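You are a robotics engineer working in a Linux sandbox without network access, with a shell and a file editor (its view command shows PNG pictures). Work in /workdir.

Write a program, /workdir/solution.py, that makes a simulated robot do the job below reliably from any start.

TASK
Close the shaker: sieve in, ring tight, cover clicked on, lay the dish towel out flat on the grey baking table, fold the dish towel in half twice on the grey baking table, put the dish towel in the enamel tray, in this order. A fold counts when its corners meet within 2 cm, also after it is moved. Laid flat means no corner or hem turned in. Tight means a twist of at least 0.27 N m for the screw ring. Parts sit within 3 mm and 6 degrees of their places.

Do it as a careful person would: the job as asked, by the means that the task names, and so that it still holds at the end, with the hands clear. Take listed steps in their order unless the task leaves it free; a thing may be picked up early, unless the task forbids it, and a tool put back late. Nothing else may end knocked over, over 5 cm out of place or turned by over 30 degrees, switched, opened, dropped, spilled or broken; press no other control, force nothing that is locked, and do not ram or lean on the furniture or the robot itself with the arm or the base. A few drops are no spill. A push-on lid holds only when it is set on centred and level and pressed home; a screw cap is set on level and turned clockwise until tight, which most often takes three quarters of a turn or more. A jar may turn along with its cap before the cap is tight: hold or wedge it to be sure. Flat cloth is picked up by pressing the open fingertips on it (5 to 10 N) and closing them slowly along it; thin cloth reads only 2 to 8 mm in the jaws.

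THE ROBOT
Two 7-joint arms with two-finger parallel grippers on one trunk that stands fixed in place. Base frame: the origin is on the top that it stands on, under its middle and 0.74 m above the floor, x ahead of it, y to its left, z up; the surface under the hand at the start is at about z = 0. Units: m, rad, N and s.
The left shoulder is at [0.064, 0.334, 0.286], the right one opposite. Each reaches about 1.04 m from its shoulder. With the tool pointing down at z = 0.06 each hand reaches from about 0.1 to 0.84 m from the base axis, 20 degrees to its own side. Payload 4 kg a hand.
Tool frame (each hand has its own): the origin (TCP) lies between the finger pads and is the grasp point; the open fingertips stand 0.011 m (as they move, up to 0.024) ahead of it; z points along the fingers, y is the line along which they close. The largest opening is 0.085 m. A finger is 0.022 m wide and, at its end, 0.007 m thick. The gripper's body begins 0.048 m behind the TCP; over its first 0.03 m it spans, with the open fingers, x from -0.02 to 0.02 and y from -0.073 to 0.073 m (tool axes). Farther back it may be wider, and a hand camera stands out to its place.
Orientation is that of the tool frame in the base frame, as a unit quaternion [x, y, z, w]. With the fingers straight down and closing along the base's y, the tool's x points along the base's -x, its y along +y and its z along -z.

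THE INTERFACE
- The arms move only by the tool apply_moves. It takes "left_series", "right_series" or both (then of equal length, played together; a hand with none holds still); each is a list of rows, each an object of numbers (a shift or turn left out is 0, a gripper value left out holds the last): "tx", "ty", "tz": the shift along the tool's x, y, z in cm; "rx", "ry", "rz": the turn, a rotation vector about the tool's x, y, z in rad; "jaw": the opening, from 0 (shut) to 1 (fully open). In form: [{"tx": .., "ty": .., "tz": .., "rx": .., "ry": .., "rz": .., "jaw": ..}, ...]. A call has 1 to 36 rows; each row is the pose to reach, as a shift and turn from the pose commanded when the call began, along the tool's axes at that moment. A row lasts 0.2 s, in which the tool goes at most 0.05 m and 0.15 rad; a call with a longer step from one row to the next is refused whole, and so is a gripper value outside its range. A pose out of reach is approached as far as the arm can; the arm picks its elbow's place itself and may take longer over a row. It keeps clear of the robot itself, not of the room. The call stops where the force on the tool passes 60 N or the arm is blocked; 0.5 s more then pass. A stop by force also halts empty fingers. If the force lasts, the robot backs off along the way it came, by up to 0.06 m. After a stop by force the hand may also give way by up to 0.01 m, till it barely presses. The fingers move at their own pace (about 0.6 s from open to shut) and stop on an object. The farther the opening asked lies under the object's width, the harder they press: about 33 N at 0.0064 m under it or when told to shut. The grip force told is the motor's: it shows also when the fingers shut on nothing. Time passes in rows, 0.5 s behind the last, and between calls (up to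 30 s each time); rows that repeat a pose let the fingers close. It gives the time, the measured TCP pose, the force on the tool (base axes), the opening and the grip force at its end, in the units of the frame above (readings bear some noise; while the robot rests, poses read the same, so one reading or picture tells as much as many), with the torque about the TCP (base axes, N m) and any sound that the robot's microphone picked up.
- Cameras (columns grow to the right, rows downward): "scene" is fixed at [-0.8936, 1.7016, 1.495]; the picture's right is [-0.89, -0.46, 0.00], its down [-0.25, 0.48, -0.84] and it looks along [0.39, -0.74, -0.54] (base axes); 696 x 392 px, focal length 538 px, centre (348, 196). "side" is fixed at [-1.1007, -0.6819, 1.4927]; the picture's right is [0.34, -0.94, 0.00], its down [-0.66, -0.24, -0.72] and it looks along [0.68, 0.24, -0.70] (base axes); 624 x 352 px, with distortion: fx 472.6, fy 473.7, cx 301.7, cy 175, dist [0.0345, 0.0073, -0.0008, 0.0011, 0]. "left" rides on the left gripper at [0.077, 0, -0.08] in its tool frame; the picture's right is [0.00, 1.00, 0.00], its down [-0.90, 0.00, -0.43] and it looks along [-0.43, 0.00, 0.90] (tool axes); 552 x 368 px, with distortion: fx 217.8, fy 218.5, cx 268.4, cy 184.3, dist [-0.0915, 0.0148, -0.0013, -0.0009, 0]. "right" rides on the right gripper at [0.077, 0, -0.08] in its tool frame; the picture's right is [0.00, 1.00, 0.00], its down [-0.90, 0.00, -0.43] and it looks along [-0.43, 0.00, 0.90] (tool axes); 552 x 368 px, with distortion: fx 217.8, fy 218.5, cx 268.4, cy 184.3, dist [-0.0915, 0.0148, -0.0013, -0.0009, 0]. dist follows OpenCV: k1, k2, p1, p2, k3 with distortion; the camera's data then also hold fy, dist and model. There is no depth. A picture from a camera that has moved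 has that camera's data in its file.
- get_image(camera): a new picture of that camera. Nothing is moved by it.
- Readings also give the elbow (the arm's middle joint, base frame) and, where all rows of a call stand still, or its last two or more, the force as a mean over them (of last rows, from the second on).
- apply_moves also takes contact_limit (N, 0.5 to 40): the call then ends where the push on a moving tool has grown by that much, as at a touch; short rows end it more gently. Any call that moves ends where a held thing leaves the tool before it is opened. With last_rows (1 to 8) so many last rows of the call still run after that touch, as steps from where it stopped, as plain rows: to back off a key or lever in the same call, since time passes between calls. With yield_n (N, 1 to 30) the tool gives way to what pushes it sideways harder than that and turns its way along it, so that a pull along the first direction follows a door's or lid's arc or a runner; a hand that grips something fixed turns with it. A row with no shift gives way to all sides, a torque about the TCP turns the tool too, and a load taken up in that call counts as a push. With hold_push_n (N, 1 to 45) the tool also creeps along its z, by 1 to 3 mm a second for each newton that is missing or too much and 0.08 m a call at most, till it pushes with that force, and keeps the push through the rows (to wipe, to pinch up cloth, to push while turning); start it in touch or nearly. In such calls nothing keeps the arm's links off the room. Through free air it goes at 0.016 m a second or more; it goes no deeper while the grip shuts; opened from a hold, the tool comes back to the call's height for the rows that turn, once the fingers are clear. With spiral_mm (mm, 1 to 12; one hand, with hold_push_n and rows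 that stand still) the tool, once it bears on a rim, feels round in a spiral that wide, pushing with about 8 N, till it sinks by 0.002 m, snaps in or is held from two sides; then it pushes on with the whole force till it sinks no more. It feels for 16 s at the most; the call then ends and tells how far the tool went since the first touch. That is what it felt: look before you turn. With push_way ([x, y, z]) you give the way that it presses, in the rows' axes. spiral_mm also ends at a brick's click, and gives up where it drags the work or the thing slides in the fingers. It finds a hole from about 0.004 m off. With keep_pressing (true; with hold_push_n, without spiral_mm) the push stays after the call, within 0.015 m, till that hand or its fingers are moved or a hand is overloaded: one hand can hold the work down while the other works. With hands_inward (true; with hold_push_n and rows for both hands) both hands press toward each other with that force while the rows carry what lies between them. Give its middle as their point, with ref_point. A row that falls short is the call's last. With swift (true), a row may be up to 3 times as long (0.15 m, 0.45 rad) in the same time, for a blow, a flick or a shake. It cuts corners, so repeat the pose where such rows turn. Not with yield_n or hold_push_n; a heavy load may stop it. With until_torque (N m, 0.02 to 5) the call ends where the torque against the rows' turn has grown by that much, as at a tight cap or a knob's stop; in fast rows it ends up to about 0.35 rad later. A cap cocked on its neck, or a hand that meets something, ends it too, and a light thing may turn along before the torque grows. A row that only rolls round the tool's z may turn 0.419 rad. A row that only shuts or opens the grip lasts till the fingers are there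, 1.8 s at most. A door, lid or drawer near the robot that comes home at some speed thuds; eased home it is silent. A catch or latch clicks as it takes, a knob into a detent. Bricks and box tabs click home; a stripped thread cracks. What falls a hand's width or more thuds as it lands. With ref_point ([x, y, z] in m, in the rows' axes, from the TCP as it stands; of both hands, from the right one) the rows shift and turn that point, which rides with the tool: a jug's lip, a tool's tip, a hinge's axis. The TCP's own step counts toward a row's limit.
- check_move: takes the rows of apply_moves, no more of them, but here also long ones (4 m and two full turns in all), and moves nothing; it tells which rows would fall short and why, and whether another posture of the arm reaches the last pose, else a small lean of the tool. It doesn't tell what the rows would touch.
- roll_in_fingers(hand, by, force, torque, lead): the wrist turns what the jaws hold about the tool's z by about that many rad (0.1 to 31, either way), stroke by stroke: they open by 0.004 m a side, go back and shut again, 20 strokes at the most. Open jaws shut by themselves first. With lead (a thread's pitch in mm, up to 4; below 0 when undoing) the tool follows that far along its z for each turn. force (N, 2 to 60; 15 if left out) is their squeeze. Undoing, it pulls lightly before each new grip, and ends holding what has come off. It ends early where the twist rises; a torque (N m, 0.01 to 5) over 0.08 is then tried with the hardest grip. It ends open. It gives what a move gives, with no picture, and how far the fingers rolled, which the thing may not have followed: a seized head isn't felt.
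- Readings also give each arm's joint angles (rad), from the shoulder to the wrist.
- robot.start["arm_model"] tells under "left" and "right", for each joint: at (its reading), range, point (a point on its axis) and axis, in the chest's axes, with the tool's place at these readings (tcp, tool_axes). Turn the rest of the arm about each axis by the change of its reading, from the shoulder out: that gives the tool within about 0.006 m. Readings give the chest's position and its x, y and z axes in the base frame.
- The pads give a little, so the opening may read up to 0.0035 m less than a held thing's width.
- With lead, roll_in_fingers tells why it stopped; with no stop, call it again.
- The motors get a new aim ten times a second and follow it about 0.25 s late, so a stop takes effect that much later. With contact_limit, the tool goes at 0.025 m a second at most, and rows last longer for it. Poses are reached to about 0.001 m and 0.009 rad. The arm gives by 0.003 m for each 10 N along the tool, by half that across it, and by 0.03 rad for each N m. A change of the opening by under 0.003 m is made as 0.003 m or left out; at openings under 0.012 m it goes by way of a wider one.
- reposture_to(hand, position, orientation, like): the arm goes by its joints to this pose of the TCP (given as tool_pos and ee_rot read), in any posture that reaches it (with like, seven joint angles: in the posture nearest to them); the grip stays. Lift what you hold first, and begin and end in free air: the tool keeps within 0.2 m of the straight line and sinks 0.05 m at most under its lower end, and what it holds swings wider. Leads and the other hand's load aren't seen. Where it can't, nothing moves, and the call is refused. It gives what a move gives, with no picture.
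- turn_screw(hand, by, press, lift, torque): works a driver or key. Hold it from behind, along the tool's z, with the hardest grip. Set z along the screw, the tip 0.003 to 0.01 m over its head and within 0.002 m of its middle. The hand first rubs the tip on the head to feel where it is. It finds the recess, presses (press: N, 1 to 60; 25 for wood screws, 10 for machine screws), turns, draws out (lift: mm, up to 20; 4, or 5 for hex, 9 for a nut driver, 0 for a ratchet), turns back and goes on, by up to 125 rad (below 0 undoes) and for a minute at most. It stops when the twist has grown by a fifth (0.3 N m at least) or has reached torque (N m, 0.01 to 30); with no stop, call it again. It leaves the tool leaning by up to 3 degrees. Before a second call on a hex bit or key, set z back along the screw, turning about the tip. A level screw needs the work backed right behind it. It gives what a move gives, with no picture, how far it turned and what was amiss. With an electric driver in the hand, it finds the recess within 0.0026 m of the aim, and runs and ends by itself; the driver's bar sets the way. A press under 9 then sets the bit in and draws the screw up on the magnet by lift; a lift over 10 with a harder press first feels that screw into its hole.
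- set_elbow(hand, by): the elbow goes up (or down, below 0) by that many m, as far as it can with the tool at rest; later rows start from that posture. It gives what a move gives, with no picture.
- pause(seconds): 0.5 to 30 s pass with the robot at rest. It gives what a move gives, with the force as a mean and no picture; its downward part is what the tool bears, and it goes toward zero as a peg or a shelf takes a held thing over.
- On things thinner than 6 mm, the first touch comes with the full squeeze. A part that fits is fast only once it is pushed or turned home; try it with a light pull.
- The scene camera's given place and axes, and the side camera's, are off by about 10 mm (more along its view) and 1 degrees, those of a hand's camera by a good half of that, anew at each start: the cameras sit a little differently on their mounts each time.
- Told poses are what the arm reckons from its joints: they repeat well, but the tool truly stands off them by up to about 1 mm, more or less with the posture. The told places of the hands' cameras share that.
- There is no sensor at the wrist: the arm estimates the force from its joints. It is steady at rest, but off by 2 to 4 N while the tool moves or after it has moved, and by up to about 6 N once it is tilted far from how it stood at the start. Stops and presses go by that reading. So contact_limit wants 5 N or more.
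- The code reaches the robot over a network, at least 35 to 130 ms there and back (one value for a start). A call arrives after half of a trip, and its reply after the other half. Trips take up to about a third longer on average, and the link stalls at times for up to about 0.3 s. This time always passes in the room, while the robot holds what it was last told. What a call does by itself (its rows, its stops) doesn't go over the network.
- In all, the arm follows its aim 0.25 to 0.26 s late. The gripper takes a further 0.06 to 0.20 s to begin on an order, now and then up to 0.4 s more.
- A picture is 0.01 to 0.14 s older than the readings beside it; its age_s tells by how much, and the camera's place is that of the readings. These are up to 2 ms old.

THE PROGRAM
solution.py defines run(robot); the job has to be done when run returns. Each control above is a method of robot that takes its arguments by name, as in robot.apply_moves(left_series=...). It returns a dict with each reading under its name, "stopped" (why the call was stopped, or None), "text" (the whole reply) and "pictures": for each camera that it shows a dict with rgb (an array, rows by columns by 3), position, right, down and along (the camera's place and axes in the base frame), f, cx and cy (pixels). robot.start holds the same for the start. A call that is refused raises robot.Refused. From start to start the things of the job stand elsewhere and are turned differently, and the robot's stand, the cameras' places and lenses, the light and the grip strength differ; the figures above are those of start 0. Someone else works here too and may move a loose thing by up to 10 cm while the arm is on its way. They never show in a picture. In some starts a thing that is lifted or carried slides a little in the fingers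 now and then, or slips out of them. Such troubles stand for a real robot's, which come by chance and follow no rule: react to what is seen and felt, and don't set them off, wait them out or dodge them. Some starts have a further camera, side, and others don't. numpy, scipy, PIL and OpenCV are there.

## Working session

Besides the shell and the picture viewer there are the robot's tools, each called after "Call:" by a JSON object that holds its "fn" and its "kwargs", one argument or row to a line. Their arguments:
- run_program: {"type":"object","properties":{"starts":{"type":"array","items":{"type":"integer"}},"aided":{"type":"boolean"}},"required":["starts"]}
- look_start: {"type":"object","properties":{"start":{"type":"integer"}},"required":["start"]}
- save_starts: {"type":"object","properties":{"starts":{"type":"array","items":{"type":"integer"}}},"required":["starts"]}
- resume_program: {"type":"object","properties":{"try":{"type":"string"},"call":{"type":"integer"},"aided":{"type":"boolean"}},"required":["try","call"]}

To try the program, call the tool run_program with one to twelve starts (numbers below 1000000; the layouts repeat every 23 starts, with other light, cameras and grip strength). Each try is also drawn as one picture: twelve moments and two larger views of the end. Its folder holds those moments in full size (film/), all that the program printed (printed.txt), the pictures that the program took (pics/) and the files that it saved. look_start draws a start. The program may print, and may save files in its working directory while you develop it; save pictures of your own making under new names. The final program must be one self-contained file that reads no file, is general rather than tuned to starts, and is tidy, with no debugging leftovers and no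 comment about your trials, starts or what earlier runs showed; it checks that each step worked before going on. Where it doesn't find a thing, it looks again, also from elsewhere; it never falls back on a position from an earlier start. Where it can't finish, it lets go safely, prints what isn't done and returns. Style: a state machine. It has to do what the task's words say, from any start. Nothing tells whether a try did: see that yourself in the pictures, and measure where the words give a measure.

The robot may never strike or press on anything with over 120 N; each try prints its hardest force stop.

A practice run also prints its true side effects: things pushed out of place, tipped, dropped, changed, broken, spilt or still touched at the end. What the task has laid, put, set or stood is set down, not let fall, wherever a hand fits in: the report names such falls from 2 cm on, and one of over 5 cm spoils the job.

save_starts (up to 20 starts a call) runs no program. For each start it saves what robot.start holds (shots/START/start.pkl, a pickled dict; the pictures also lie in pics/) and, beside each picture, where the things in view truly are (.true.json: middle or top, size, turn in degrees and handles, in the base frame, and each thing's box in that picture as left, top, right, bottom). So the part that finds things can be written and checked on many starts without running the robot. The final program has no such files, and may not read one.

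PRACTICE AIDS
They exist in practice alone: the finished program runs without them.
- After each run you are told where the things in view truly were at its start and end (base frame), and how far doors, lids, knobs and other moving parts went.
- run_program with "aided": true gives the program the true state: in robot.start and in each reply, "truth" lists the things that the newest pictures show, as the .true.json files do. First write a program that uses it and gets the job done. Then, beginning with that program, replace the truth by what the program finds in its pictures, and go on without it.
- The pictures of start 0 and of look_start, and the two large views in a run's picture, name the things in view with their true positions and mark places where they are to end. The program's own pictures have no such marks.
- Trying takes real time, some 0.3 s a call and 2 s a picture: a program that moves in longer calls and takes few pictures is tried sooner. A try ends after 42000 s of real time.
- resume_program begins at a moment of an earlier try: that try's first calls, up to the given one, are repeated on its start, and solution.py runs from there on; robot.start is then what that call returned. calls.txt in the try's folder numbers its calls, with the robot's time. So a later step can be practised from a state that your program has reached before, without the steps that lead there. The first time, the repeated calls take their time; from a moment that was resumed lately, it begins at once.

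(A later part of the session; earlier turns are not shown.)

```bash
cd /workdir; cat src/z_main.py; cat src/a_base.py
```

```text
# ---------------------------------------------------------------- the state machine

State = collections.namedtuple('State', 'action step visits on_failure')


class Job:
    """Each state does one thing and names the next. A failure leads, by way of free hands, to the state's fallback."""

    STEPS = ('sieve in', 'ring tight', 'cover clicked on', 'towel laid flat', 'first fold', 'second fold', 'towel in the tray')

    def __init__(self, robot):
        self.arms = Arms(robot)
        self.eyes = Eyes(self.arms)
        self.shaker = Shaker(self.arms, self.eyes)
        self.spreading = self.folding = None
        self.outline = self.corners = self.hem = self.tray = None   # what was last seen
        self.flaws, self.pulls = None, 0                            # flaws: which corners could not be smoothed
        self.visits = collections.Counter()
        self.states = {
            'look round': State(self.look_round, 0, 3, 'look round'),
            'sieve': State(self.sieve, 0, 4, 'sieve'),
            'ring': State(self.ring, 1, 4, 'ring'),
            'cover': State(self.cover, 2, 4, 'cover'),
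            'turn to towel': State(self.turn_to_towel, 3, 3, 'turn to towel'),
            'untangle': State(self.untangle, 3, 6, 'inspect'),
            'inspect': State(self.inspect, 3, 36, 'untangle'),
            'spread': State(self.spread, 3, 12, 'inspect'),
            'inspect corners': State(self.inspect_corners, 3, 20, 'inspect'),
            'smooth': State(self.smooth, 3, 10, 'inspect'),
            'square up': State(self.square_up, 3, 20, 'inspect'),
            'first fold': State(self.first_fold, 4, 6, 'inspect'),
            'inspect half': State(self.inspect_half, 4, 10, 'inspect'),
            'second fold': State(self.second_fold, 5, 8, 'inspect half'),
            'find tray': State(self.find_tray, 6, 8, 'find tray'),
            'inspect quarter': State(self.inspect_quarter, 5, 10, 'inspect'),
            'put away': State(self.put_away, 6, 8, 'find tray'),
            'inspect tray': State(self.inspect_tray, 6, 4, 'inspect'),
        }

    def run(self, name='look round'):
        while name != 'done':
            state = self.states[name]
            self.visits[name] += 1
            say('STATE', name, 'call', self.arms.calls, 't', self.arms.reading['time'])  # DEV
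            if name in getattr(self, 'stop', ()) or self.arms.reading['time'] > getattr(self, 'until', 1e9) + 110 * (state.step > 3 and name != 'first fold'): return  # DEV
            if self.visits[name] > state.visits:
                return print('Not done:', ', '.join(self.STEPS[state.step:]))
            try:
                name = state.action()
            except Failed as trouble:
                print(f'{name}: {trouble}')
                say('FAILED', name, trouble)  # DEV
                self.free_hands()
                name = state.on_failure
        print('Done:', ', '.join(self.STEPS))

    def free_hands(self):
        for _ in range(3):
            try:
                return self.spreading.let_go() if self.spreading else self.shaker.recover()
            except Failed as trouble:
                print(f'letting go: {trouble}')
                say('FAILED letting go', trouble)  # DEV

    # -- the shaker

    def look_round(self):
        self.shaker.prepare()
        return 'sieve'

    def sieve(self):
        self.shaker.put_sieve_in()
        return 'ring'

    def ring(self):
        self.shaker.screw_ring_on()
        return 'cover'

    def cover(self):
        self.shaker.click_cover_on()
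        ring = RING.solid(self.shaker.can + Z * RING.seat, Z)
        self.spreading, self.folding = (kind(self.arms, self.eyes, self.shaker.board, [ring]) for kind in (Spreading, Folding))
        return 'turn to towel'

    # -- laying the towel flat

    def turn_to_towel(self):
        self.spreading.take_posture()
        return 'untangle'

    def untangle(self):
        self.flaws = None
        self.spreading.untangle(filter(self.spreading.clear, self.outline.tips()) if self.outline else ())
        return 'inspect'

    def inspect(self):
        self.outline = None
        self.outline = self.spreading.survey()
        self.corners = self.outline.rectangle(LONG, SHORT, 0.025, stretch=(0.06, 0.28))
        if self.corners is not None and self.spreading.in_place(self.corners):
            return 'inspect corners'
        self.hem = self.outline.long_hem(self.spreading.clear)
        return 'spread' if self.hem else 'untangle'

    def inspect_corners(self):
        """Corners are smoothed where they lie; spreading the towel anew turns up what is tucked under."""
        if self.flaws is None:
            return 'smooth'
        if not self.flaws.any():
            if abs(skew(self.corners)) > 0.003 + 0.001 * self.pulls:
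                return 'square up'
            if self.outline.rectangle(LONG, SHORT, 0.017, stretch=(0.03, 0.16)) is not None:
                return 'first fold'
        missing = self.outline.bluntness(self.corners)
        tips = [Tip(corner - out * gap, out, PI / 2) for corner, out, gap in zip(self.corners, outward(self.corners), missing)]
        lacks = missing + self.flaws
        self.hem = tips[:2] if lacks[:2].sum() < lacks[2:].sum() else tips[2:]
        return 'spread'

    def patience(self):
        """The longer the work takes, the more is let pass."""
        return 0.001 * max(0, self.visits['spread'] - 6)

    def spread(self):
        self.flaws = None
        self.spreading.spread(self.hem, self.outline.centre)
        return 'inspect'

    def smooth(self):
        """The far right corner will end on top of the others, where nothing holds it down."""
        spots, most = list(zip(self.corners, outward(self.corners))), BLUNTEST + self.patience()
        missing, tallest = self.outline.bluntness(self.corners), (0.0065, 0.011, 0.011, 0.011)
        flaws = np.zeros(4, bool)
        for hem in ({'left': 1, 'right': 0}, {'left': 2, 'right': 3}):
            seen = self.spreading.smooth(*({h: values[i] for h, i in hem.items()} for values in (spots, missing, tallest)), most)
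            for hand, index in hem.items():
                flaws[index] = seen[hand].lack > most or (index == 0 and seen[hand].height > most)
        self.flaws = flaws
        return 'inspect'

    def square_up(self):
        self.pulls += 1
        self.spreading.square_up(self.corners)
        return 'inspect'

    # -- folding it and putting it away

    def first_fold(self):
        self.pulls = 0
        self.folding.first_fold(self.outline, self.corners)
        return 'inspect half'

    def see_packet(self, long, short, height):
        for _ in range(2):
            self.outline = self.folding.survey(height)
            self.corners = self.outline.rectangle(long, short, 0.019)
            if self.corners is not None:
                return
        raise Failed('the corners do not meet')

    def inspect_half(self):
        self.see_packet(SHORT + 0.004, LONG / 2 - 0.01, 0.004)
        return 'second fold'

    def second_fold(self):
        self.folding.second_fold(self.outline, self.corners)
        return 'find tray'

    def find_tray(self):
        self.tray = self.folding.find_tray()
        return 'inspect quarter'

    def inspect_quarter(self):
        self.see_packet(LONG / 2, SHORT / 2, 0.008)
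        if self.folding.corner_gap(self.corners) > V.gap:
            raise Failed('the corners do not meet')
        return 'put away'

    def put_away(self):
        self.folding.put_away(self.corners, self.tray)
        return 'inspect tray'

    def inspect_tray(self):
        if not self.folding.lies_in(self.tray):
            raise Failed('the towel does not lie inside the tray')
        return 'done'


def run(robot):
    Job(robot).run()
"""Close a shaker, then lay out, fold and put away a dish towel, with two arms and their hand cameras."""
import collections
import contextlib
import itertools
import math
import os, pickle, time  # DEV

import cv2
import numpy as np
from scipy.interpolate import CubicHermiteSpline
from scipy.ndimage import gaussian_filter1d, minimum_filter1d
from scipy.optimize import least_squares
from scipy.spatial.transform import Rotation as Rot

PI = math.pi
X, Y, Z = np.eye(3)
HANDS = ('left', 'right')
SIDE = {'left': 1, 'right': -1}
OTHER = {'left': 'right', 'right': 'left'}
SHOULDER = {h: np.array([0.06, 0.33 * SIDE[h], 0.286]) for h in HANDS}
OPEN = 0.085                    # widest opening of the jaws
LOOK_DOWN = 0.44                # pitch of a hand whose camera looks straight down
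WALL_X, WALL_Y = 0.73, -0.925
CUPBOARD_X, CUPBOARD_Z = 0.405, 0.745
_log = []  # DEV
def say(*a):  # DEV
    if not _log: _log.append(open('log.txt', 'a', buffering=1))  # DEV
    print(*[np.round(x, 4).tolist() if isinstance(x, (np.ndarray, float)) else x for x in a], file=_log[0])  # DEV


class Failed(Exception):
    """A step did not work out; the state machine decides what follows."""


class Parted(Failed):
    """A move ended because something that the fingers touched has left them."""


# ---------------------------------------------------------------- geometry

def vec(*values):
    return np.array(values, float)


def norm(v):
    return np.linalg.norm(v, axis=-1)


def unit(v):
    return np.asarray(v, float) / np.maximum(norm(v), 1e-12)[..., None]


def turned(rotvec):
    return Rot.from_rotvec(rotvec).as_matrix()


def at_height(p, z):
    return vec(p[0], p[1], z)


def heading(v):
    return math.atan2(v[1], v[0])


def wrapped(angle, period=2 * PI):
    return (angle + period / 2) % period - period / 2


def down(yaw, pitch=0.0):
    """Fingers down. At yaw pi the camera is on the +x side; pitch leans the fingers toward the camera."""
    return turned(Z * yaw) @ np.diag([-1.0, 1.0, -1.0]) @ turned(Y * pitch)


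def inward(hand, pitch, swing=0.0):
    """Fingers leaning toward the other arm with the camera beneath; swing points them toward +x."""
    return down(PI + SIDE[hand] * (PI / 2 + swing), -pitch)


def tip_ahead(width):
    """How far the fingertips stand ahead of the TCP at an opening."""
    return 0.011 + 0.013 * (1 - (width / OPEN) ** 2)


def to(position=None, axes=None, width=None):
    """One hand's part of a key pose; what is left out stays as it is."""
    return None if position is None else np.array(position, float), axes, width


def hand_spheres(position, axes, width):
    """Centres and radii of spheres that stand for the fingers, the gripper, its camera and the wrist."""
    tip, half = tip_ahead(width), width / 2
    finger = [(half + 0.0035, tip - 0.003, 0.003), (half + 0.005, tip - 0.016, 0.005),
              (half + 0.009, tip - 0.034, 0.008), (0.6 * half + 0.036, -0.06, 0.013)]
    balls = [(x * max(0.004, 0.011 - r), y * s, z, r) for y, z, r in finger for x in (-1, 1) for s in (-1, 1)]
    balls += [(0, 0, -0.075, 0.03), (0, 0, -0.11, 0.042), (0, 0, -0.2, 0.05), (0, 0, -0.31, 0.055),
              (0.077, 0, -0.085, 0.025), (0.06, 0, -0.17, 0.04)]
    balls = np.array(balls)
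    return position + balls[:, :3] @ axes.T, balls[:, 3]


def room_clearance(position, axes):
    """Distance of a hand's body from the table, the walls and the cupboard."""
    centres, radii = hand_spheres(position, axes, 0.04)
    x, y, z = centres[-10:].T
    cupboard = np.hypot(np.maximum(CUPBOARD_X - x, 0), np.maximum(CUPBOARD_Z - z, 0))
    return (np.min([cupboard, WALL_X - x, y - WALL_Y, z], axis=0) - radii[-10:]).min()


# ---------------------------------------------------------------- motion

class Chain:
    """Kinematics of one arm, used to choose plain elbow-up postures."""

    def __init__(self, start, hand):
        model, chest = start['arm_model'][hand], np.array(start['chest position'])
        self.at, self.range = np.array(model['at']), np.array(model['range'])
        self.points, self.axes = np.array(model['point']) + chest, unit(model['axis'])
        self.tcp = np.array(model['tcp']) + chest
        self.tool = Rot.from_matrix(np.array(model['tool_axes']).T).as_matrix()

    def forward(self, joints):
        axes, shift = np.eye(3), np.zeros(3)
        for point, step in zip(self.points, turned(self.axes * (joints - self.at)[:, None])):
            shift, axes = shift + axes @ (point - step @ point), axes @ step
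        return axes @ self.tcp + shift, axes @ self.tool

    def posture(self, position, axes):
        def misfit(joints):
            p, r = self.forward(joints)
            return np.r_[(p - position) * 10, Rot.from_matrix(r.T @ axes).as_rotvec() * 3,
                         joints * [0, 0.002, 0.02, 0, 0.004, 0, 0.002]]

        low, high = self.range[:, 0] + 0.05, self.range[:, 1] - 0.05
        low[5] = 0.05
        base = heading(position - self.points[0]) * self.axes[0][2]
        seeds = [np.clip([base, 0.5, 0, 1.6, 0, 1.0, roll], low + 0.01, high - 0.01) for roll in (0, 2, -2)]
        return min((least_squares(misfit, q, bounds=(low, high)) for q in seeds), key=lambda fit: fit.cost).x


class Arms:
    """Moves both hands through key poses given in the base frame, and keeps the newest readings."""

    def __init__(self, robot):
        self.robot, self.reading = robot, robot.start
        self.calls, self.truth = 0, robot.start.get('truth')  # DEV
        if 'arm_model' not in robot.start: robot.start['arm_model'] = pickle.load(open('/workdir/shots/0/start.pkl', 'rb'))['arm_model']; robot.start.setdefault('chest position', [0, 0, 0.2858])  # DEV
        self.chain = {h: Chain(robot.start, h) for h in HANDS}

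    def place(self, hand):
        return np.array(self.reading[hand + '_tool_pos'])

    def axes(self, hand):
        return Rot.from_quat(self.reading[hand + '_ee_rot']).as_matrix()

    def width(self, hand):
        return self.reading[hand + '_gripper_width']

    def force(self, hand):
        return np.array(self.reading[hand + '_force'])

    def call(self, control, **arguments):
        t0 = time.time(); self.calls += 1  # DEV
        try:
            reply = getattr(self.robot, control)(**arguments)
        except self.robot.Refused as refusal:
            say(self.calls, control, 'REFUSED', refusal)  # DEV
            raise Failed(f'{control} was refused: {refusal}') from None
        if 'left_tool_pos' in reply:
            self.reading = reply
            say(self.calls, control[:5], 't=%.1f(%d)' % (reply['time'], time.time() - t0), *['%s %s F%s w%.4f g%d' % (h[0], np.round(self.place(h), 4).tolist(), reply[h + '_force'], self.width(h), reply[h + '_gripper_force']) for h in HANDS if h + '_series' in arguments or arguments.get('hand') == h])  # DEV
            [say('    |', l[:200]) for l in reply['text'].split('\n') if not l.startswith(('time:', 'left_', 'right_', 'chest', 'left joints', 'right joints', 'stops so'))]  # DEV
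        if control == 'check_move' and 'short' in reply['text']: say(self.calls, 'check', reply['text'][:150])  # DEV
        if reply.get('truth'): self.truth = reply['truth']  # DEV
        return reply

    def series(self, hand, poses):
        """Rows for apply_moves that lead through these poses."""
        origin, frame = self.place(hand), self.axes(hand)
        rows = []
        for position, axes, width in poses:
            change = np.r_[frame.T @ (position - origin) * 100, Rot.from_matrix(frame.T @ axes).as_rotvec()]
            rows.append(dict(zip(('tx', 'ty', 'tz', 'rx', 'ry', 'rz'), change.tolist())))
            if width is not None:
                rows[-1]['jaw'] = float(np.clip(width / OPEN, 0, 1))
        return rows

    def path(self, keys, step, soft):
        """One pose per row and hand. Corners are rounded over `soft` rows, else the ends are eased."""
        hands = [h for h in HANDS if any(h in key for key in keys)]
        now = {h: (self.place(h), self.axes(h)) for h in hands}
        poses = {h: [] for h in hands}
        for index, key in enumerate(keys):
            legs, count = {}, key.get('rows', 1)
            for h in hands:
                (p, r), (q, s, width) = now[h], key.get(h, to())
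                now[h] = q, s = p if q is None else q, r if s is None else s
                legs[h] = p, r, q - p, Rot.from_matrix(r.T @ s).as_rotvec(), width
                count = max(count, math.ceil(max(norm(q - p) / step, norm(legs[h][3]) / 0.135)))
            shares = [1.0] * count
            if not soft and count >= 3 and index == len(keys) - 1:
                shares[-1:] = [0.7, 0.3]
            if not soft and count >= 3 and index == 0:
                shares[:1] = [0.3, 0.7]
            for u in np.cumsum(shares) / sum(shares):
                for h, (p, r, shift, turn, width) in legs.items():
                    poses[h].append((p + shift * u, r @ turned(turn * u), width))
        for h in hands if soft else ():
            padded = [(self.place(h), self.axes(h), None)] * (soft - 1) + poses[h] + poses[h][-1:] * (soft - 1)
            windows = [padded[i:i + soft] for i in range(len(padded) - soft + 1)]
            poses[h] = [(np.mean([p for p, _, _ in w], axis=0),
                         Rot.from_matrix([r for _, r, _ in w]).mean().as_matrix(), w[0][2]) for w in windows]
        return poses

    def go(self, *keys, step=0.046, soft=0, **options):
        """Move through key poses, each a dict of hand: to(...), with 'rows' for its least duration."""
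        poses = self.path(keys, step, soft)
        for h, rows in poses.items():
            least = min(0.008, room_clearance(self.place(h), self.axes(h)) - 0.002)
            if min(room_clearance(p, r) for p, r, _ in rows) < least:
                raise Failed(f'the {h} hand would come too near the furniture')
        count = len(next(iter(poses.values())))
        size = math.ceil(count / math.ceil(count / 36))
        for first in range(0, count, size):
            rows = {h + '_series': self.series(h, poses[h][first:first + size]) for h in poses}
            reply = self.call('apply_moves', **rows, **options)
            if 'out of reach' in reply['text']:
                raise Failed('a pose was out of reach')
            if reply['stopped'] and 'as was asked' not in reply['text']:
                raise (Parted if 'left the tool' in reply['text'] else Failed)(reply['stopped'])
            if reply['stopped']:
                break
        return reply

    def move(self, hand, *keys, **options):
        return self.go(*[{hand: key} for key in keys], **options)

    def grip(self, hand, width, rows=2):
        return self.go({hand: to(width=width), 'rows': rows})

    def leave(self, key, **options):
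        """Move to one key pose with fingers that are not meant to keep what they touch."""
        for _ in range(3):
            try:
                return self.go(key, **options)
            except Parted:
                pass
        return self.go(key, **options)

    def settle(self, hand, position, axes):
        """Take out what is left of the arm's following error."""
        if norm((self.place(hand) - position)[:2]) > 0.0005:
            self.go({hand: to(position, axes), 'rows': 2})

    def feel(self, hand, shift, limit=6):
        """Move slowly until the hand or its load touches something; tells whether it did."""
        return bool(self.move(hand, to(self.place(hand) + shift), step=0.004, contact_limit=limit)['stopped'])

    def reaches(self, hand, *keys):
        poses = self.path([{hand: key} for key in keys], 1.0, 0)[hand]
        if min(room_clearance(p, r) for p, r, _ in poses) < 0.008:
            return False
        poses = poses[::-1][::math.ceil(len(poses) / 12)][::-1] if len(poses) > 36 else poses
        return 'fall short' not in self.call('check_move', **{hand + '_series': self.series(hand, poses)})['text']

    def reposture(self, hand, position, axes):
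        position = np.array(position, float)
        self.call('reposture_to', hand=hand, position=position.tolist(),
                  orientation=Rot.from_matrix(axes).as_quat().tolist(),
                  like=self.chain[hand].posture(position, axes).tolist())

    def travel(self, hand, position, axes, width=None):
        """Go through free air: straight if the arm can, else by its joints."""
        if self.reaches(hand, to(position, axes, width)):
            self.move(hand, to(position, axes, width))
        else:
            self.reposture(hand, position, axes)
            if width is not None:
                self.grip(hand, width)
```

```bash
cd /workdir; for d in runs/111_*; do echo "== $d"; awk '/STATE second fold/{p=1} /STATE find tray/{p=0} /STATE inspect half/{p=0} p' $d/log.txt | grep -v '^    |' | cut -c1-190 | awk '/LINE/{q=1} /FAILED/{print; q=0} q' | head -24; done 2>&1 | head -150
```

```text
== runs/111_start200
LINE [452, 140, 0] [451, -101, 0]
236 apply t=365.9(1) l [0.4518, 0.1229, 0.0851] F[0.3, 1.6, 1.0] w0.0523 g0 r [0.4511, -0.0807, 0.0858] F[1.5, -1.2, -0.4] w0.0523 g0
237 apply t=366.8(4) l [0.4512, 0.1228, 0.0251] F[0.0, 0.9, 0.5] w0.0523 g0 r [0.4514, -0.0814, 0.0243] F[0.3, -1.3, 0.4] w0.0523 g0
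238 apply t=369.4(27) l [0.4528, 0.1223, 0.0259] F[-0.4, 1.2, 10.4] w0.0223 g2 r [0.4523, -0.0798, 0.0264] F[0.3, -0.3, 10.3] w0.0221 g0
GAPS shut (298 -97 4) (296 -99 1) (608 -103 1) (607 -101 6) 01:4 32:5 03:309 12:312 02:310 13:311 0.46
241 apply t=370.3(9) l [0.4511, 0.1235, 0.0289] F[0.3, 1.0, 0.0] w0.0216 g0 r [0.4506, -0.0811, 0.0291] F[0.8, 0.1, -0.4] w0.0216 g0
242 apply t=370.9(11) l [0.4531, 0.1224, 0.0337] F[0.2, 0.5, 0.6] w0.0216 g0 r [0.4521, -0.0804, 0.0336] F[1.0, 0.7, -0.7] w0.0216 g0
243 apply t=371.6(11) l [0.453, 0.1225, 0.0334] F[0.5, 1.2, 0.7] w0.0216 g0 r [0.4523, -0.0803, 0.0349] F[-0.1, 1.9, -1.0] w0.0216 g0
244 apply t=373.8(31) l [0.453, 0.1225, 0.0335] F[0.6, 1.1, 0.8] w0.0031 g40 r [0.4523, -0.0803, 0.0349] F[-0.1, 1.9, -1.0] w0.0036 g39
GAPS closed (298 -95 4) (297 -98 1) (606 -103 1) (606 -101 6) 01:4 32:5 03:308 12:309 02:308 13:309 0.46
247 apply t=375.2(11) l [0.4531, 0.1227, 0.0345] F[0.1, 0.6, 0.6] w0.0499 g0 r [0.4524, -0.08, 0.0347] F[0.3, 1.1, -0.7] w0.0497 g0
248 apply t=376.2(2) l [0.4527, 0.1224, 0.0943] F[0.0, 1.4, 0.8] w0.0499 g0 r [0.4521, -0.08, 0.0947] F[-0.6, -0.9, -1.6] w0.0497 g0
FAILED second fold the fingers did not get the right layers
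== runs/111_start201
LINE [456, 139, 0] [440, -102, 0]
219 apply t=375.5(1) l [0.4545, 0.1227, 0.0848] F[-1.4, -0.6, 0.9] w0.0525 g0 r [0.4412, -0.0731, 0.0853] F[0.4, 1.0, 0.9] w0.0525 g0
220 apply t=376.5(3) l [0.4552, 0.1224, 0.0251] F[-0.4, -0.8, -0.7] w0.0525 g0 r [0.4432, -0.0719, 0.0246] F[-0.4, 0.6, 1.5] w0.0525 g0
221 apply t=379.1(26) l [0.4568, 0.1209, 0.0257] F[-0.7, -2.0, 10.8] w0.0204 g2 r [0.4429, -0.0699, 0.0258] F[0.9, 0.5, 9.5] w0.0215 g1
GAPS shut (596 -110 4) (608 -107 1) (297 -89 1) (286 -90 1) 01:12 32:11 03:310 12:311 02:299 13:322 0.47
224 apply t=380.2(9) l [0.455, 0.123, 0.0272] F[-0.7, -1.5, -1.0] w0.0200 g0 r [0.4412, -0.0722, 0.0274] F[0.5, 0.2, -0.1] w0.0211 g0
225 apply t=381.0(5) l [0.4565, 0.1209, 0.0331] F[-0.8, -0.2, -0.4] w0.0229 g0 r [0.4425, -0.0709, 0.0329] F[0.6, -0.6, -0.6] w0.0211 g0
226 apply t=381.9(11) l [0.4567, 0.1209, 0.0343] F[0.1, -0.2, -0.6] w0.0229 g0 r [0.4428, -0.0699, 0.0338] F[0.3, -0.6, -1.0] w0.0211 g0
227 apply t=384.1(41) l [0.4567, 0.121, 0.0332] F[-0.5, -0.6, 0.3] w0.0019 g41 r [0.4428, -0.0698, 0.0338] F[0.2, -0.5, -0.8] w0.0019 g41
GAPS closed (597 -108 4) (609 -105 1) (286 -81 1) (287 -87 1) 01:12 32:6 03:310 12:323 02:312 13:322 0.47
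AGAIN ['left', 'right']
230 apply t=385.9(21) l [0.4567, 0.121, 0.0331] F[-0.5, -0.2, -0.2] w0.0400 g0 r [0.4428, -0.0699, 0.0338] F[0.2, -0.5, -0.9] w0.0400 g0
231 apply t=386.9(8) l [0.457, 0.1214, 0.0939] F[-0.3, 0.2, -0.5] w0.0400 g0 r [0.4433, -0.0704, 0.0937] F[0.5, -0.2, 0.6] w0.0400 g0
232 apply t=387.7(2) l [0.4547, 0.1223, 0.0874] F[-0.1, 1.5, -0.4] w0.0400 g0 r [0.4422, -0.0718, 0.0868] F[1.2, 1.9, 2.0] w0.0400 g0
233 apply t=388.7(5) l [0.4548, 0.1217, 0.0265] F[1.3, 0.2, 0.0] w0.0400 g0 r [0.441, -0.0715, 0.0274] F[0.4, 0.8, 0.1] w0.0400 g0
234 apply t=395.9(123) l [0.4565, 0.1214, 0.0261] F[0.5, -1.1, 9.6] w0.0041 g12 r [0.4437, -0.0711, 0.0266] F[-0.3, 2.9, 9.4] w0.0033 g7
GAPS shut (572 -123 6) (602 -113 1) (298 -81 1) (305 -87 1) 01:32 32:9 03:269 12:305 02:277 13:298 0.44
237 apply t=401.4(91) l [0.3158, 0.1815, 0.2006] F[1.2, 0.8, 0.8] w0.0041 g10 r [0.5081, 0.1949, 0.1979] F[0.8, 1.5, 0.8] w0.0030 g7
GAPS apex (547 202 41) (437 248 1) (397 81 1) (530 185 39) 01:125 32:173 03:24 12:171 02:196 13:118 0.15
239 apply t=404.8(63) l [0.3465, -0.1118, 0.0271] F[1.1, 0.4, -0.2] w0.0041 g10 r [0.5385, -0.1018, 0.0244] F[0.6, 5.0, 0.3] w0.0030 g7
GAPS landed (568 55 2) (394 169 1) (392 1 1) (551 54 4) 01:208 32:167 03:17 12:168 02:184 13:194 0.34
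241 apply t=406.0(20) l [0.3461, -0.114, 0.0374] F[1.1, 0.1, 1.0] w0.0248 g0 r [0.5378, -0.1007, 0.0329] F[2.4, 3.7, 0.3] w0.0248 g0
242 apply t=407.6(20) l [0.3483, -0.1408, 0.0959] F[1.0, 0.6, 0.1] w0.0248 g0 r [0.5419, -0.1362, 0.0923] F[0.1, 2.9, 0.7] w0.0248 g0
== runs/111_start202
LINE [453, 143, 0] [449, -101, 0]
135 apply t=245.8(2) l [0.4535, 0.1253, 0.0863] F[0.0, -0.9, 0.5] w0.0521 g0 r [0.449, -0.0815, 0.0849] F[1.2, -0.5, -0.9] w0.0521 g0
136 apply t=246.8(4) l [0.4527, 0.1265, 0.0247] F[-0.4, 0.0, -1.5] w0.0521 g0 r [0.4494, -0.0809, 0.0251] F[1.4, 0.0, 0.7] w0.0521 g0
137 apply t=249.8(38) l [0.4539, 0.124, 0.026] F[-3.2, -0.6, 10.0] w0.0229 g3 r [0.4503, -0.0794, 0.0265] F[1.1, 0.3, 8.5] w0.0216 g1
GAPS shut (295 -100 3) (299 -97 1) (608 -102 7) (604 -99 12) 01:5 32:7 03:309 12:309 02:313 13:305 0.46
140 apply t=250.9(8) l [0.4532, 0.1259, 0.0279] F[-1.4, 0.2, -1.4] w0.0221 g0 r [0.4486, -0.081, 0.0289] F[1.8, 0.7, -1.7] w0.0212 g0
141 apply t=251.8(8) l [0.4536, 0.1236, 0.0341] F[-0.8, -0.3, -3.9] w0.0221 g0 r [0.4502, -0.079, 0.0344] F[0.5, -0.1, -2.3] w0.0212 g0
142 apply t=252.6(8) l [0.4537, 0.1238, 0.0341] F[-0.6, -0.3, -3.8] w0.0221 g0 r [0.4501, -0.0791, 0.0342] F[0.7, -0.2, -2.2] w0.0212 g0
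143 apply t=254.9(25) l [0.4536, 0.1238, 0.0345] F[-1.6, -0.4, -2.2] w0.0027 g34 r [0.4501, -0.079, 0.0342] F[0.6, -0.1, -2.2] w0.0023 g34
GAPS closed (294 -97 2) (295 -94 1) (608 -100 8) (601 -99 12) 01:3 32:8 03:307 12:313 02:314 13:306 0.46
AGAIN ['left', 'right']
146 apply t=256.6(21) l [0.4536, 0.1238, 0.0344] F[-1.5, 0.1, -3.5] w0.0407 g0 r [0.4501, -0.079, 0.0342] F[0.6, -0.1, -2.2] w0.0403 g0
147 apply t=257.7(4) l [0.4533, 0.1241, 0.0937] F[-0.3, -0.4, -2.3] w0.0403 g0 r [0.4501, -0.0795, 0.095] F[-0.1, 0.6, -1.2] w0.0403 g0
148 apply t=258.5(4) l [0.4529, 0.1255, 0.0872] F[1.1, -0.4, -1.3] w0.0403 g0 r [0.4491, -0.0813, 0.0865] F[0.1, 1.9, 0.0] w0.0403 g0
149 apply t=259.6(7) l [0.4536, 0.1258, 0.0268] F[-1.6, -1.2, -0.6] w0.0407 g0 r [0.4493, -0.0806, 0.0279] F[-0.3, 1.5, -0.6] w0.0403 g0
150 apply t=266.6(211) l [0.4544, 0.1249, 0.0263] F[-1.0, -1.2, 11.5] w0.0036 g11 r [0.4509, -0.0799, 0.0267] F[-0.4, 1.3, 11.1] w0.0036 g11
GAPS shut (311 -97 2) (308 -92 1) (589 -106 4) (586 -102 9) 01:5 32:7 03:275 12:281 02:278 13:278 0.42
153 apply t=271.9(110) l [0.3098, 0.1804, 0.1999] F[-1.4, -1.5, -1.6] w0.0032 g11 r [0.5117, 0.1975, 0.1975] F[1.4, -0.2, -0.4] w0.0032 g11
GAPS apex (536 182 37) (503 199 7) (542 189 30) (526 239 44) 01:47 32:54 03:58 12:46 02:11 13:59 0.08
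155 apply t=275.4(54) l [0.3397, -0.1142, 0.0267] F[-2.2, 0.4, -1.2] w0.0036 g11 r [0.544, -0.0998, 0.0244] F[0.0, 2.3, -0.7] w0.0036 g12
GAPS landed (554 48 1) (517 86 7) (559 69 3) (560 50 7) 01:53 32:19 03:8 12:45 02:21 13:56 0.27
157 apply t=276.6(14) l [0.3406, -0.1154, 0.0359] F[-2.2, 0.8, -4.5] w0.0248 g0 r [0.5438, -0.0991, 0.0315] F[0.9, 1.2, -4.0] w0.0244 g0
158 apply t=278.3(16) l [0.3416, -0.1435, 0.0967] F[-0.9, -1.3, -2.6] w0.0248 g0 r [0.547, -0.1333, 0.0926] F[2.0, 1.6, -3.0] w0.0244 g0
STATE second fold call 322 t 538.6
== runs/111_start203
== runs/111_start204
LINE [454, 144, 0] [447, -102, 0]
219 apply t=331.6(1) l [0.4546, 0.1276, 0.0851] F[-0.1, 1.8, 0.2] w0.0525 g0 r [0.4483, -0.0815, 0.0853] F[2.5, 0.6, 0.5] w0.0518 g0
220 apply t=332.7(5) l [0.453, 0.1264, 0.0248] F[-0.2, -0.2, 2.4] w0.0525 g0 r [0.4477, -0.0827, 0.0249] F[1.3, -0.2, -0.8] w0.0518 g0
221 apply t=335.5(27) l [0.4542, 0.1253, 0.0258] F[-2.1, -0.9, 9.3] w0.0227 g2 r [0.4486, -0.0804, 0.0263] F[0.9, 2.1, 10.7] w0.0208 g2
GAPS shut (293 -99 1) (306 -80 1) (598 -104 2) (601 -101 14) 01:23 32:12 03:308 12:292 02:305 13:296 0.46
224 apply t=336.7(10) l [0.4536, 0.1265, 0.0278] F[0.0, 1.3, 0.1] w0.0221 g0 r [0.4469, -0.0823, 0.0286] F[1.6, -0.2, -0.1] w0.0205 g0
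225 apply t=337.5(5) l [0.4537, 0.1257, 0.0339] F[-0.6, 1.6, 0.2] w0.0221 g0 r [0.4488, -0.081, 0.0346] F[1.4, -0.4, -0.4] w0.0205 g0
226 apply t=338.3(5) l [0.4545, 0.1248, 0.0338] F[-0.6, 1.6, 0.0] w0.0221 g0 r [0.4485, -0.08, 0.0343] F[2.1, -1.1, -0.9] w0.0205 g0
227 apply t=344.8(60) l [0.4545, 0.1248, 0.0337] F[-0.5, 1.5, -0.1] w0.0013 g32 r [0.4485, -0.08, 0.0343] F[2.2, -1.2, -1.1] w0.0029 g9
GAPS closed (296 -105 1) (298 -81 1) (596 -111 2) (598 -109 13) 01:24 32:11 03:302 12:299 02:300 13:301 0.48
AGAIN ['left', 'right']
230 apply t=346.4(9) l [0.4545, 0.1248, 0.0337] F[-0.7, 1.6, -0.1] w0.0400 g0 r [0.4485, -0.08, 0.0343] F[2.3, -1.3, -0.9] w0.0397 g0
231 apply t=347.5(3) l [0.4549, 0.1253, 0.094] F[0.4, 0.6, 0.9] w0.0400 g0 r [0.4491, -0.08, 0.0947] F[1.7, -0.3, -1.7] w0.0397 g0
232 apply t=348.3(2) l [0.4536, 0.1262, 0.0868] F[0.0, 1.6, 0.9] w0.0400 g0 r [0.4472, -0.0822, 0.0863] F[2.0, 0.7, 1.6] w0.0397 g0
233 apply t=349.2(3) l [0.4538, 0.1266, 0.0265] F[-0.7, 0.7, 0.6] w0.0400 g0 r [0.4472, -0.0817, 0.0273] F[1.4, 2.2, 0.5] w0.0397 g0
234 apply t=356.4(84) l [0.4559, 0.1247, 0.0258] F[1.0, -1.2, 10.3] w0.0029 g13 r [0.4498, -0.0813, 0.0268] F[2.3, 0.7, 9.9] w0.0035 g7
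GAPS shut (315 -98 2) (311 -70 1) (591 -107 2) (590 -104 14) 01:28 32:12 03:275 12:282 02:276 13:281 0.43
237 apply t=358.9(24) l [0.4557, 0.1242, 0.0264] F[0.1, 0.1, -2.1] w0.0499 g0 r [0.4496, -0.0814, 0.0274] F[1.5, 0.9, 2.2] w0.0499 g0
238 apply t=360.0(7) l [0.454, 0.1262, 0.0806] F[0.7, 1.6, -0.3] w0.0499 g0 r [0.4476, -0.082, 0.0818] F[1.5, 1.0, 0.5] w0.0499 g0
FAILED second fold the fingers did not get the right layers
== runs/111_start205
LINE [454, 141, 0] [449, -103, 0]
232 apply t=373.8(1) l [0.4548, 0.1242, 0.0859] F[1.0, 0.6, 0.5] w0.0525 g0 r [0.4502, -0.0736, 0.0854] F[-0.9, 0.6, 1.1] w0.0525 g0
233 apply t=374.9(4) l [0.4537, 0.1244, 0.0247] F[1.1, -1.1, 1.5] w0.0525 g0 r [0.4502, -0.0733, 0.0258] F[-1.1, 1.3, 1.7] w0.0525 g0
234 apply t=377.4(28) l [0.4545, 0.1233, 0.026] F[-1.2, -2.2, 11.3] w0.0215 g2 r [0.4497, -0.0712, 0.0262] F[-0.1, 0.6, 10.9] w0.0221 g0
GAPS shut (299 -96 12) (296 -91 7) (604 -96 2) (606 -98 10) 01:7 32:8 03:307 12:308 02:305 13:310 0.47
237 apply t=378.6(10) l [0.4531, 0.1244, 0.0298] F[-0.3, -1.9, 0.9] w0.0211 g0 r [0.4487, -0.0735, 0.0284] F[-0.9, 2.4, -0.2] w0.0215 g0
238 apply t=379.4(5) l [0.4549, 0.1231, 0.0343] F[0.3, -0.9, -0.4] w0.0211 g0 r [0.4498, -0.0716, 0.0349] F[-1.1, -0.4, -1.9] w0.0215 g0
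239 apply t=380.2(3) l [0.4536, 0.1235, 0.0336] F[0.4, -0.7, -0.4] w0.0211 g0 r [0.4489, -0.0713, 0.0334] F[-0.6, 0.4, 0.5] w0.0215 g0
240 apply t=382.3(19) l [0.4539, 0.1232, 0.0341] F[0.3, -0.3, 1.0] w0.0026 g39 r [0.4495, -0.0706, 0.0333] F[-0.6, 0.6, 0.4] w0.0043 g39
GAPS closed (299 -95 12) (296 -90 7) (603 -97 2) (604 -99 9) 01:7 32:7 03:305 12:307 02:304 13:308 0.46
AGAIN ['left']
243 apply t=383.8(10) l [0.4539, 0.1232, 0.034] F[0.5, -0.2, 0.1] w0.0396 g0
244 apply t=384.9(8) l [0.454, 0.1237, 0.0944] F[0.7, -0.6, 0.2] w0.0396 g0
245 apply t=385.7(5) l [0.4536, 0.1244, 0.0867] F[0.2, -0.4, 2.3] w0.0396 g0
246 apply t=386.7(7) l [0.4538, 0.1244, 0.0267] F[0.4, -1.2, 0.8] w0.0396 g0
247 apply t=393.6(62) l [0.4563, 0.1228, 0.0261] F[1.3, -2.1, 9.7] w0.0036 g12
GAPS shut (298 -83 12) (296 -80 7) (603 -89 3) (605 -90 10) 01:6 32:7 03:307 12:307 02:305 13:309 0.44
249 apply t=398.7(60) l [0.3145, 0.1829, 0.2013] F[-0.6, -1.7, -0.1] w0.0036 g12 r [0.5083, 0.1948, 0.2043] F[-1.0, -0.5, 0.4] w0.0040 g39
GAPS apex (528 178 27) (520 190 24) (520 200 21) (514 227 29) 01:14 32:28 03:51 12:10 02:24 13:37 0.07
251 apply t=402.1(67) l [0.3458, -0.1126, 0.0272] F[1.3, 0.7, 1.4] w0.0036 g12 r [0.5396, -0.1024, 0.0251] F[-3.0, 1.7, 1.9] w0.0040 g39
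GAPS landed (545 66 1) (538 74 1) (535 77 9) (537 74 17) 01:10 32:8 03:19 12:9 02:16 13:16 0.26
253 apply t=403.1(12) l [0.3452, -0.112, 0.0359] F[2.3, -0.8, -1.0] w0.0244 g0 r [0.5381, -0.1021, 0.0329] F[-1.7, 1.3, -2.2] w0.0248 g0
254 apply t=404.7(14) l [0.3484, -0.1405, 0.0965] F[-3.2, 1.1, -0.1] w0.0244 g0 r [0.5418, -0.1359, 0.0921] F[0.0, 1.4, -2.0] w0.0248 g0
== runs/111_start206
LINE [454, 137, 0] [450, -102, 0]
221 apply t=371.9(1) l [0.4532, 0.1199, 0.0854] F[0.0, 0.8, -1.0] w0.0525 g0 r [0.4504, -0.0823, 0.0854] F[-0.2, 0.1, -0.8] w0.0520 g0
222 apply t=373.0(12) l [0.4533, 0.1204, 0.0251] F[-0.8, 0.1, -0.2] w0.0525 g0 r [0.4504, -0.0814, 0.0248] F[-0.4, -0.7, 0.4] w0.0520 g0
223 apply t=375.3(46) l [0.4551, 0.1183, 0.026] F[-2.0, -1.2, 10.1] w0.0215 g2 r [0.4526, -0.0807, 0.0267] F[-0.3, -0.5, 10.9] w0.0225 g1
GAPS shut (610 -104 12) (612 -102 11) (303 -94 1) (299 -100 6) 01:3 32:8 03:311 12:309 02:307 13:313 0.47
226 apply t=376.2(13) l [0.4525, 0.12, 0.0285] F[-1.1, -0.3, -0.8] w0.0213 g0 r [0.4498, -0.0819, 0.0282] F[-0.6, -0.9, -1.2] w0.0220 g0
227 apply t=377.0(9) l [0.4558, 0.1183, 0.0341] F[-1.3, 0.5, -1.5] w0.0213 g0 r [0.4524, -0.081, 0.0341] F[-0.7, 0.0, -1.1] w0.0220 g0
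228 apply t=377.7(8) l [0.4558, 0.1183, 0.034] F[-1.3, 0.4, -1.4] w0.0213 g0 r [0.4522, -0.0809, 0.0349] F[-0.7, -0.1, -1.2] w0.0220 g0
229 apply t=379.9(29) l [0.4552, 0.1181, 0.0341] F[-1.1, 0.5, -0.6] w0.0027 g41 r [0.4522, -0.0809, 0.0349] F[-0.7, 0.0, -1.3] w0.0035 g41
GAPS closed (604 -103 10) (606 -102 9) (300 -94 1) (296 -99 7) 01:2 32:8 03:308 12:306 02:304 13:310 0.46
AGAIN ['left']
232 apply t=381.3(19) l [0.4552, 0.118, 0.034] F[-1.0, 0.5, -1.0] w0.0400 g0
233 apply t=382.3(12) l [0.4545, 0.1182, 0.0946] F[-0.7, -0.5, -0.9] w0.0400 g0
234 apply t=383.0(9) l [0.4539, 0.12, 0.0863] F[-1.1, 0.0, -0.8] w0.0400 g0
235 apply t=384.0(11) l [0.4526, 0.1204, 0.0274] F[-1.3, -0.9, -0.5] w0.0400 g0
236 apply t=391.1(119) l [0.4556, 0.1192, 0.0263] F[-2.7, -0.3, 10.2] w0.0035 g13
GAPS shut (607 -91 11) (608 -91 9) (300 -82 1) (296 -86 6) 01:2 32:7 03:311 12:308 02:307 13:312 0.43
238 apply t=396.1(99) l [0.3122, 0.1791, 0.2017] F[-0.7, -0.8, -1.0] w0.0035 g13 r [0.5115, 0.1981, 0.2049] F[-1.1, 0.9, -1.6] w0.0035 g42
GAPS apex (522 225 29) (512 224 21) (514 206 16) (517 176 27) 01:12 32:32 03:49 12:18 02:24 13:48 0.06
240 apply t=399.5(75) l [0.3424, -0.1148, 0.0274] F[-0.3, -0.8, -0.1] w0.0040 g14 r [0.5416, -0.0989, 0.0243] F[2.4, 0.4, 0.9] w0.0032 g42
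GAPS landed (536 75 8) (526 86 10) (524 83 1) (505 33 1) 01:15 32:53 03:52 12:9 02:16 13:57 0.25
242 apply t=400.5(15) l [0.342, -0.1154, 0.0367] F[-0.9, -0.1, -2.5] w0.0248 g0 r [0.5413, -0.0991, 0.0325] F[0.9, 0.3, -0.4] w0.0255 g0
243 apply t=402.0(15) l [0.3449, -0.1442, 0.0963] F[-0.9, 0.2, -1.5] w0.0248 g0 r [0.5451, -0.1331, 0.0922] F[2.1, -0.5, -2.0] w0.0253 g0
== runs/111_start207
LINE [451, 140, 0] [443, -101, 0]
257 apply t=399.5(2) l [0.4508, 0.1238, 0.0851] F[-0.5, 0.3, 2.1] w0.0521 g0 r [0.4444, -0.0714, 0.0848] F[0.0, -2.4, 0.5] w0.0521 g0
258 apply t=400.5(4) l [0.4507, 0.1228, 0.025] F[1.4, 0.7, 1.0] w0.0521 g0 r [0.4438, -0.0715, 0.0249] F[-0.1, -0.6, 0.4] w0.0521 g0
259 apply t=403.5(43) l [0.4512, 0.1216, 0.0261] F[-1.3, -1.2, 10.6] w0.0211 g2 r [0.4468, -0.0687, 0.026] F[0.5, -1.1, 9.6] w0.0215 g2
GAPS shut (604 -99 11) (597 -80 1) (289 -86 1) (292 -90 1) 01:22 32:5 03:312 12:308 02:315 13:305 0.47
262 apply t=404.8(11) l [0.4501, 0.1236, 0.0292] F[0.5, 0.4, 0.1] w0.0208 g0 r [0.4436, -0.0705, 0.0277] F[0.8, 0.3, -0.8] w0.0211 g0
263 apply t=405.4(5) l [0.451, 0.1224, 0.0334] F[0.6, 0.4, 0.2] w0.0208 g0 r [0.4459, -0.0685, 0.0333] F[0.2, -1.1, -0.9] w0.0211 g0
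264 apply t=406.2(5) l [0.4508, 0.1214, 0.0343] F[0.6, 1.5, -0.3] w0.0208 g0 r [0.4469, -0.0689, 0.0337] F[-0.7, -0.5, -1.3] w0.0211 g0
265 apply t=408.4(25) l [0.4509, 0.1213, 0.0347] F[1.0, 1.2, 0.7] w0.0020 g43 r [0.4469, -0.0689, 0.0338] F[-0.6, -0.4, -1.4] w0.0020 g42
GAPS closed (601 -97 10) (595 -79 1) (285 -85 1) (293 -91 1) 01:21 32:10 03:308 12:310 02:316 13:302 0.46
AGAIN ['left', 'right']
268 apply t=410.1(11) l [0.4511, 0.1214, 0.0337] F[0.6, 0.2, 0.3] w0.0399 g0 r [0.4469, -0.0689, 0.0337] F[-0.7, -0.6, -1.4] w0.0399 g0
269 apply t=411.2(5) l [0.4511, 0.1212, 0.0945] F[1.0, -0.1, -0.2] w0.0399 g0 r [0.4469, -0.0688, 0.094] F[0.6, -1.0, 0.0] w0.0399 g0
270 apply t=412.0(1) l [0.4502, 0.1237, 0.0867] F[0.7, -1.2, 1.4] w0.0399 g0 r [0.4438, -0.0717, 0.0873] F[-0.4, -0.1, 1.2] w0.0399 g0
271 apply t=413.0(3) l [0.4503, 0.1231, 0.0267] F[1.0, -0.1, 0.8] w0.0399 g0 r [0.4439, -0.0701, 0.0265] F[-0.9, 0.4, 1.0] w0.0399 g0
272 apply t=420.2(139) l [0.4507, 0.1221, 0.0262] F[0.6, 1.0, 9.1] w0.0036 g12 r [0.4453, -0.0693, 0.0268] F[0.3, 0.5, 11.1] w0.0036 g10
```

```bash
cd /workdir; grep -H -E "STAGGER|GAPS survey" runs/111_*/log.txt | grep -B1 STAGGER | cut -c1-260; cat dev/diff.py | head -60
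```

```text
runs/111_start202/log.txt:GAPS survey (550 56 19) (538 76 6) (555 54 6) (562 51 7) 01:26 32:7 03:17 12:27 02:14 13:34 0.27
runs/111_start202/log.txt:STAGGER 38 [564, 74, 4] [0.6952, 0.7188, 0.0]
--
runs/111_start205/log.txt:GAPS survey (545 66 1) (538 74 1) (535 77 9) (537 74 16) 01:10 32:7 03:18 12:9 02:16 13:15 0.26
runs/111_start205/log.txt:STAGGER 16 [542, 78, 4] [0.5928, 0.8054, 0.0]
--
runs/111_start206/log.txt:GAPS survey (535 76 9) (526 87 11) (523 83 1) (505 34 1) 01:14 32:52 03:52 12:11 02:16 13:57 0.27
runs/111_start206/log.txt:STAGGER 21 [528, 78, 4] [0.5463, 0.8376, 0.0]
--
runs/111_start209/log.txt:GAPS survey (548 60 15) (536 78 1) (554 63 1) (560 47 7) 01:25 32:18 03:19 12:23 02:15 13:39 0.28
runs/111_start209/log.txt:STAGGER 25 [555, 82, 4] [0.6069, 0.7948, 0.0]
--
runs/111_start210/log.txt:GAPS survey (535 76 9) (531 85 11) (522 79 3) (532 75 2) 01:10 32:10 03:7 12:13 02:14 13:13 0.26
runs/111_start210/log.txt:STAGGER 21 [539, 85, 4] [0.5922, 0.8058, 0.0]
import sys,re,numpy as np
for d in sys.argv[1:]:
    L=open(d+'/log.txt').read().split('\n'); last=None; on=False; out=[]
    for l in L:
        m=re.match(r'GAPS (\w+) (\(.*\)) 01',l)
        if m: c=np.array([[int(v) for v in p.split()] for p in re.findall(r'\(([-\d ]+)\)',m.group(2))]); tag=m.group(1)
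        if l.startswith('CENTRED'):
            on=True; c0=last; far=np.argsort(-c0[:,0]); 
            up=[i for i in range(4) if i in ((0,3) if c0[[0,3],2].sum()>c0[[1,2],2].sum() else (1,2))]
            FU=[i for i in far[:2] if i in up][0]; FL=[i for i in far[:2] if i not in up][0]; NU=[i for i in far[2:] if i in up][0]; NL=[i for i in far[2:] if i not in up][0]
            out.append('\n%s init short far %d near %d |'%(d[5:],c0[FL,0]-c0[FU,0],c0[NU,0]-c0[NL,0]))
        elif m and on:
            if tag in('shut','closed','level','down'): out.append('%s far %d near %d (moved %d %d)|'%(tag,c[FL,0]-c[FU,0],c[NU,0]-c[NL,0],c0[FU,0]-c[FU,0],c[NU,0]-c0[NU,0]))
            elif tag=='apex': out.append('apex far %d near %d, inner %d|'%(c[FU,2]-c[FL,2],c[NU,2]-c[NL,2],c[NL,2]-c[FL,2]))
            elif tag in('landed','survey'):
                out.append('%s far %d near %d, inner %d|'%(tag,c[FL,1]-c[FU,1],c[NL,1]-c[NU,1],c[FL,1]-c[NL,1])); on=tag!='survey'
        if m: last=c
    print(' '.join(out),end='')
print()
```

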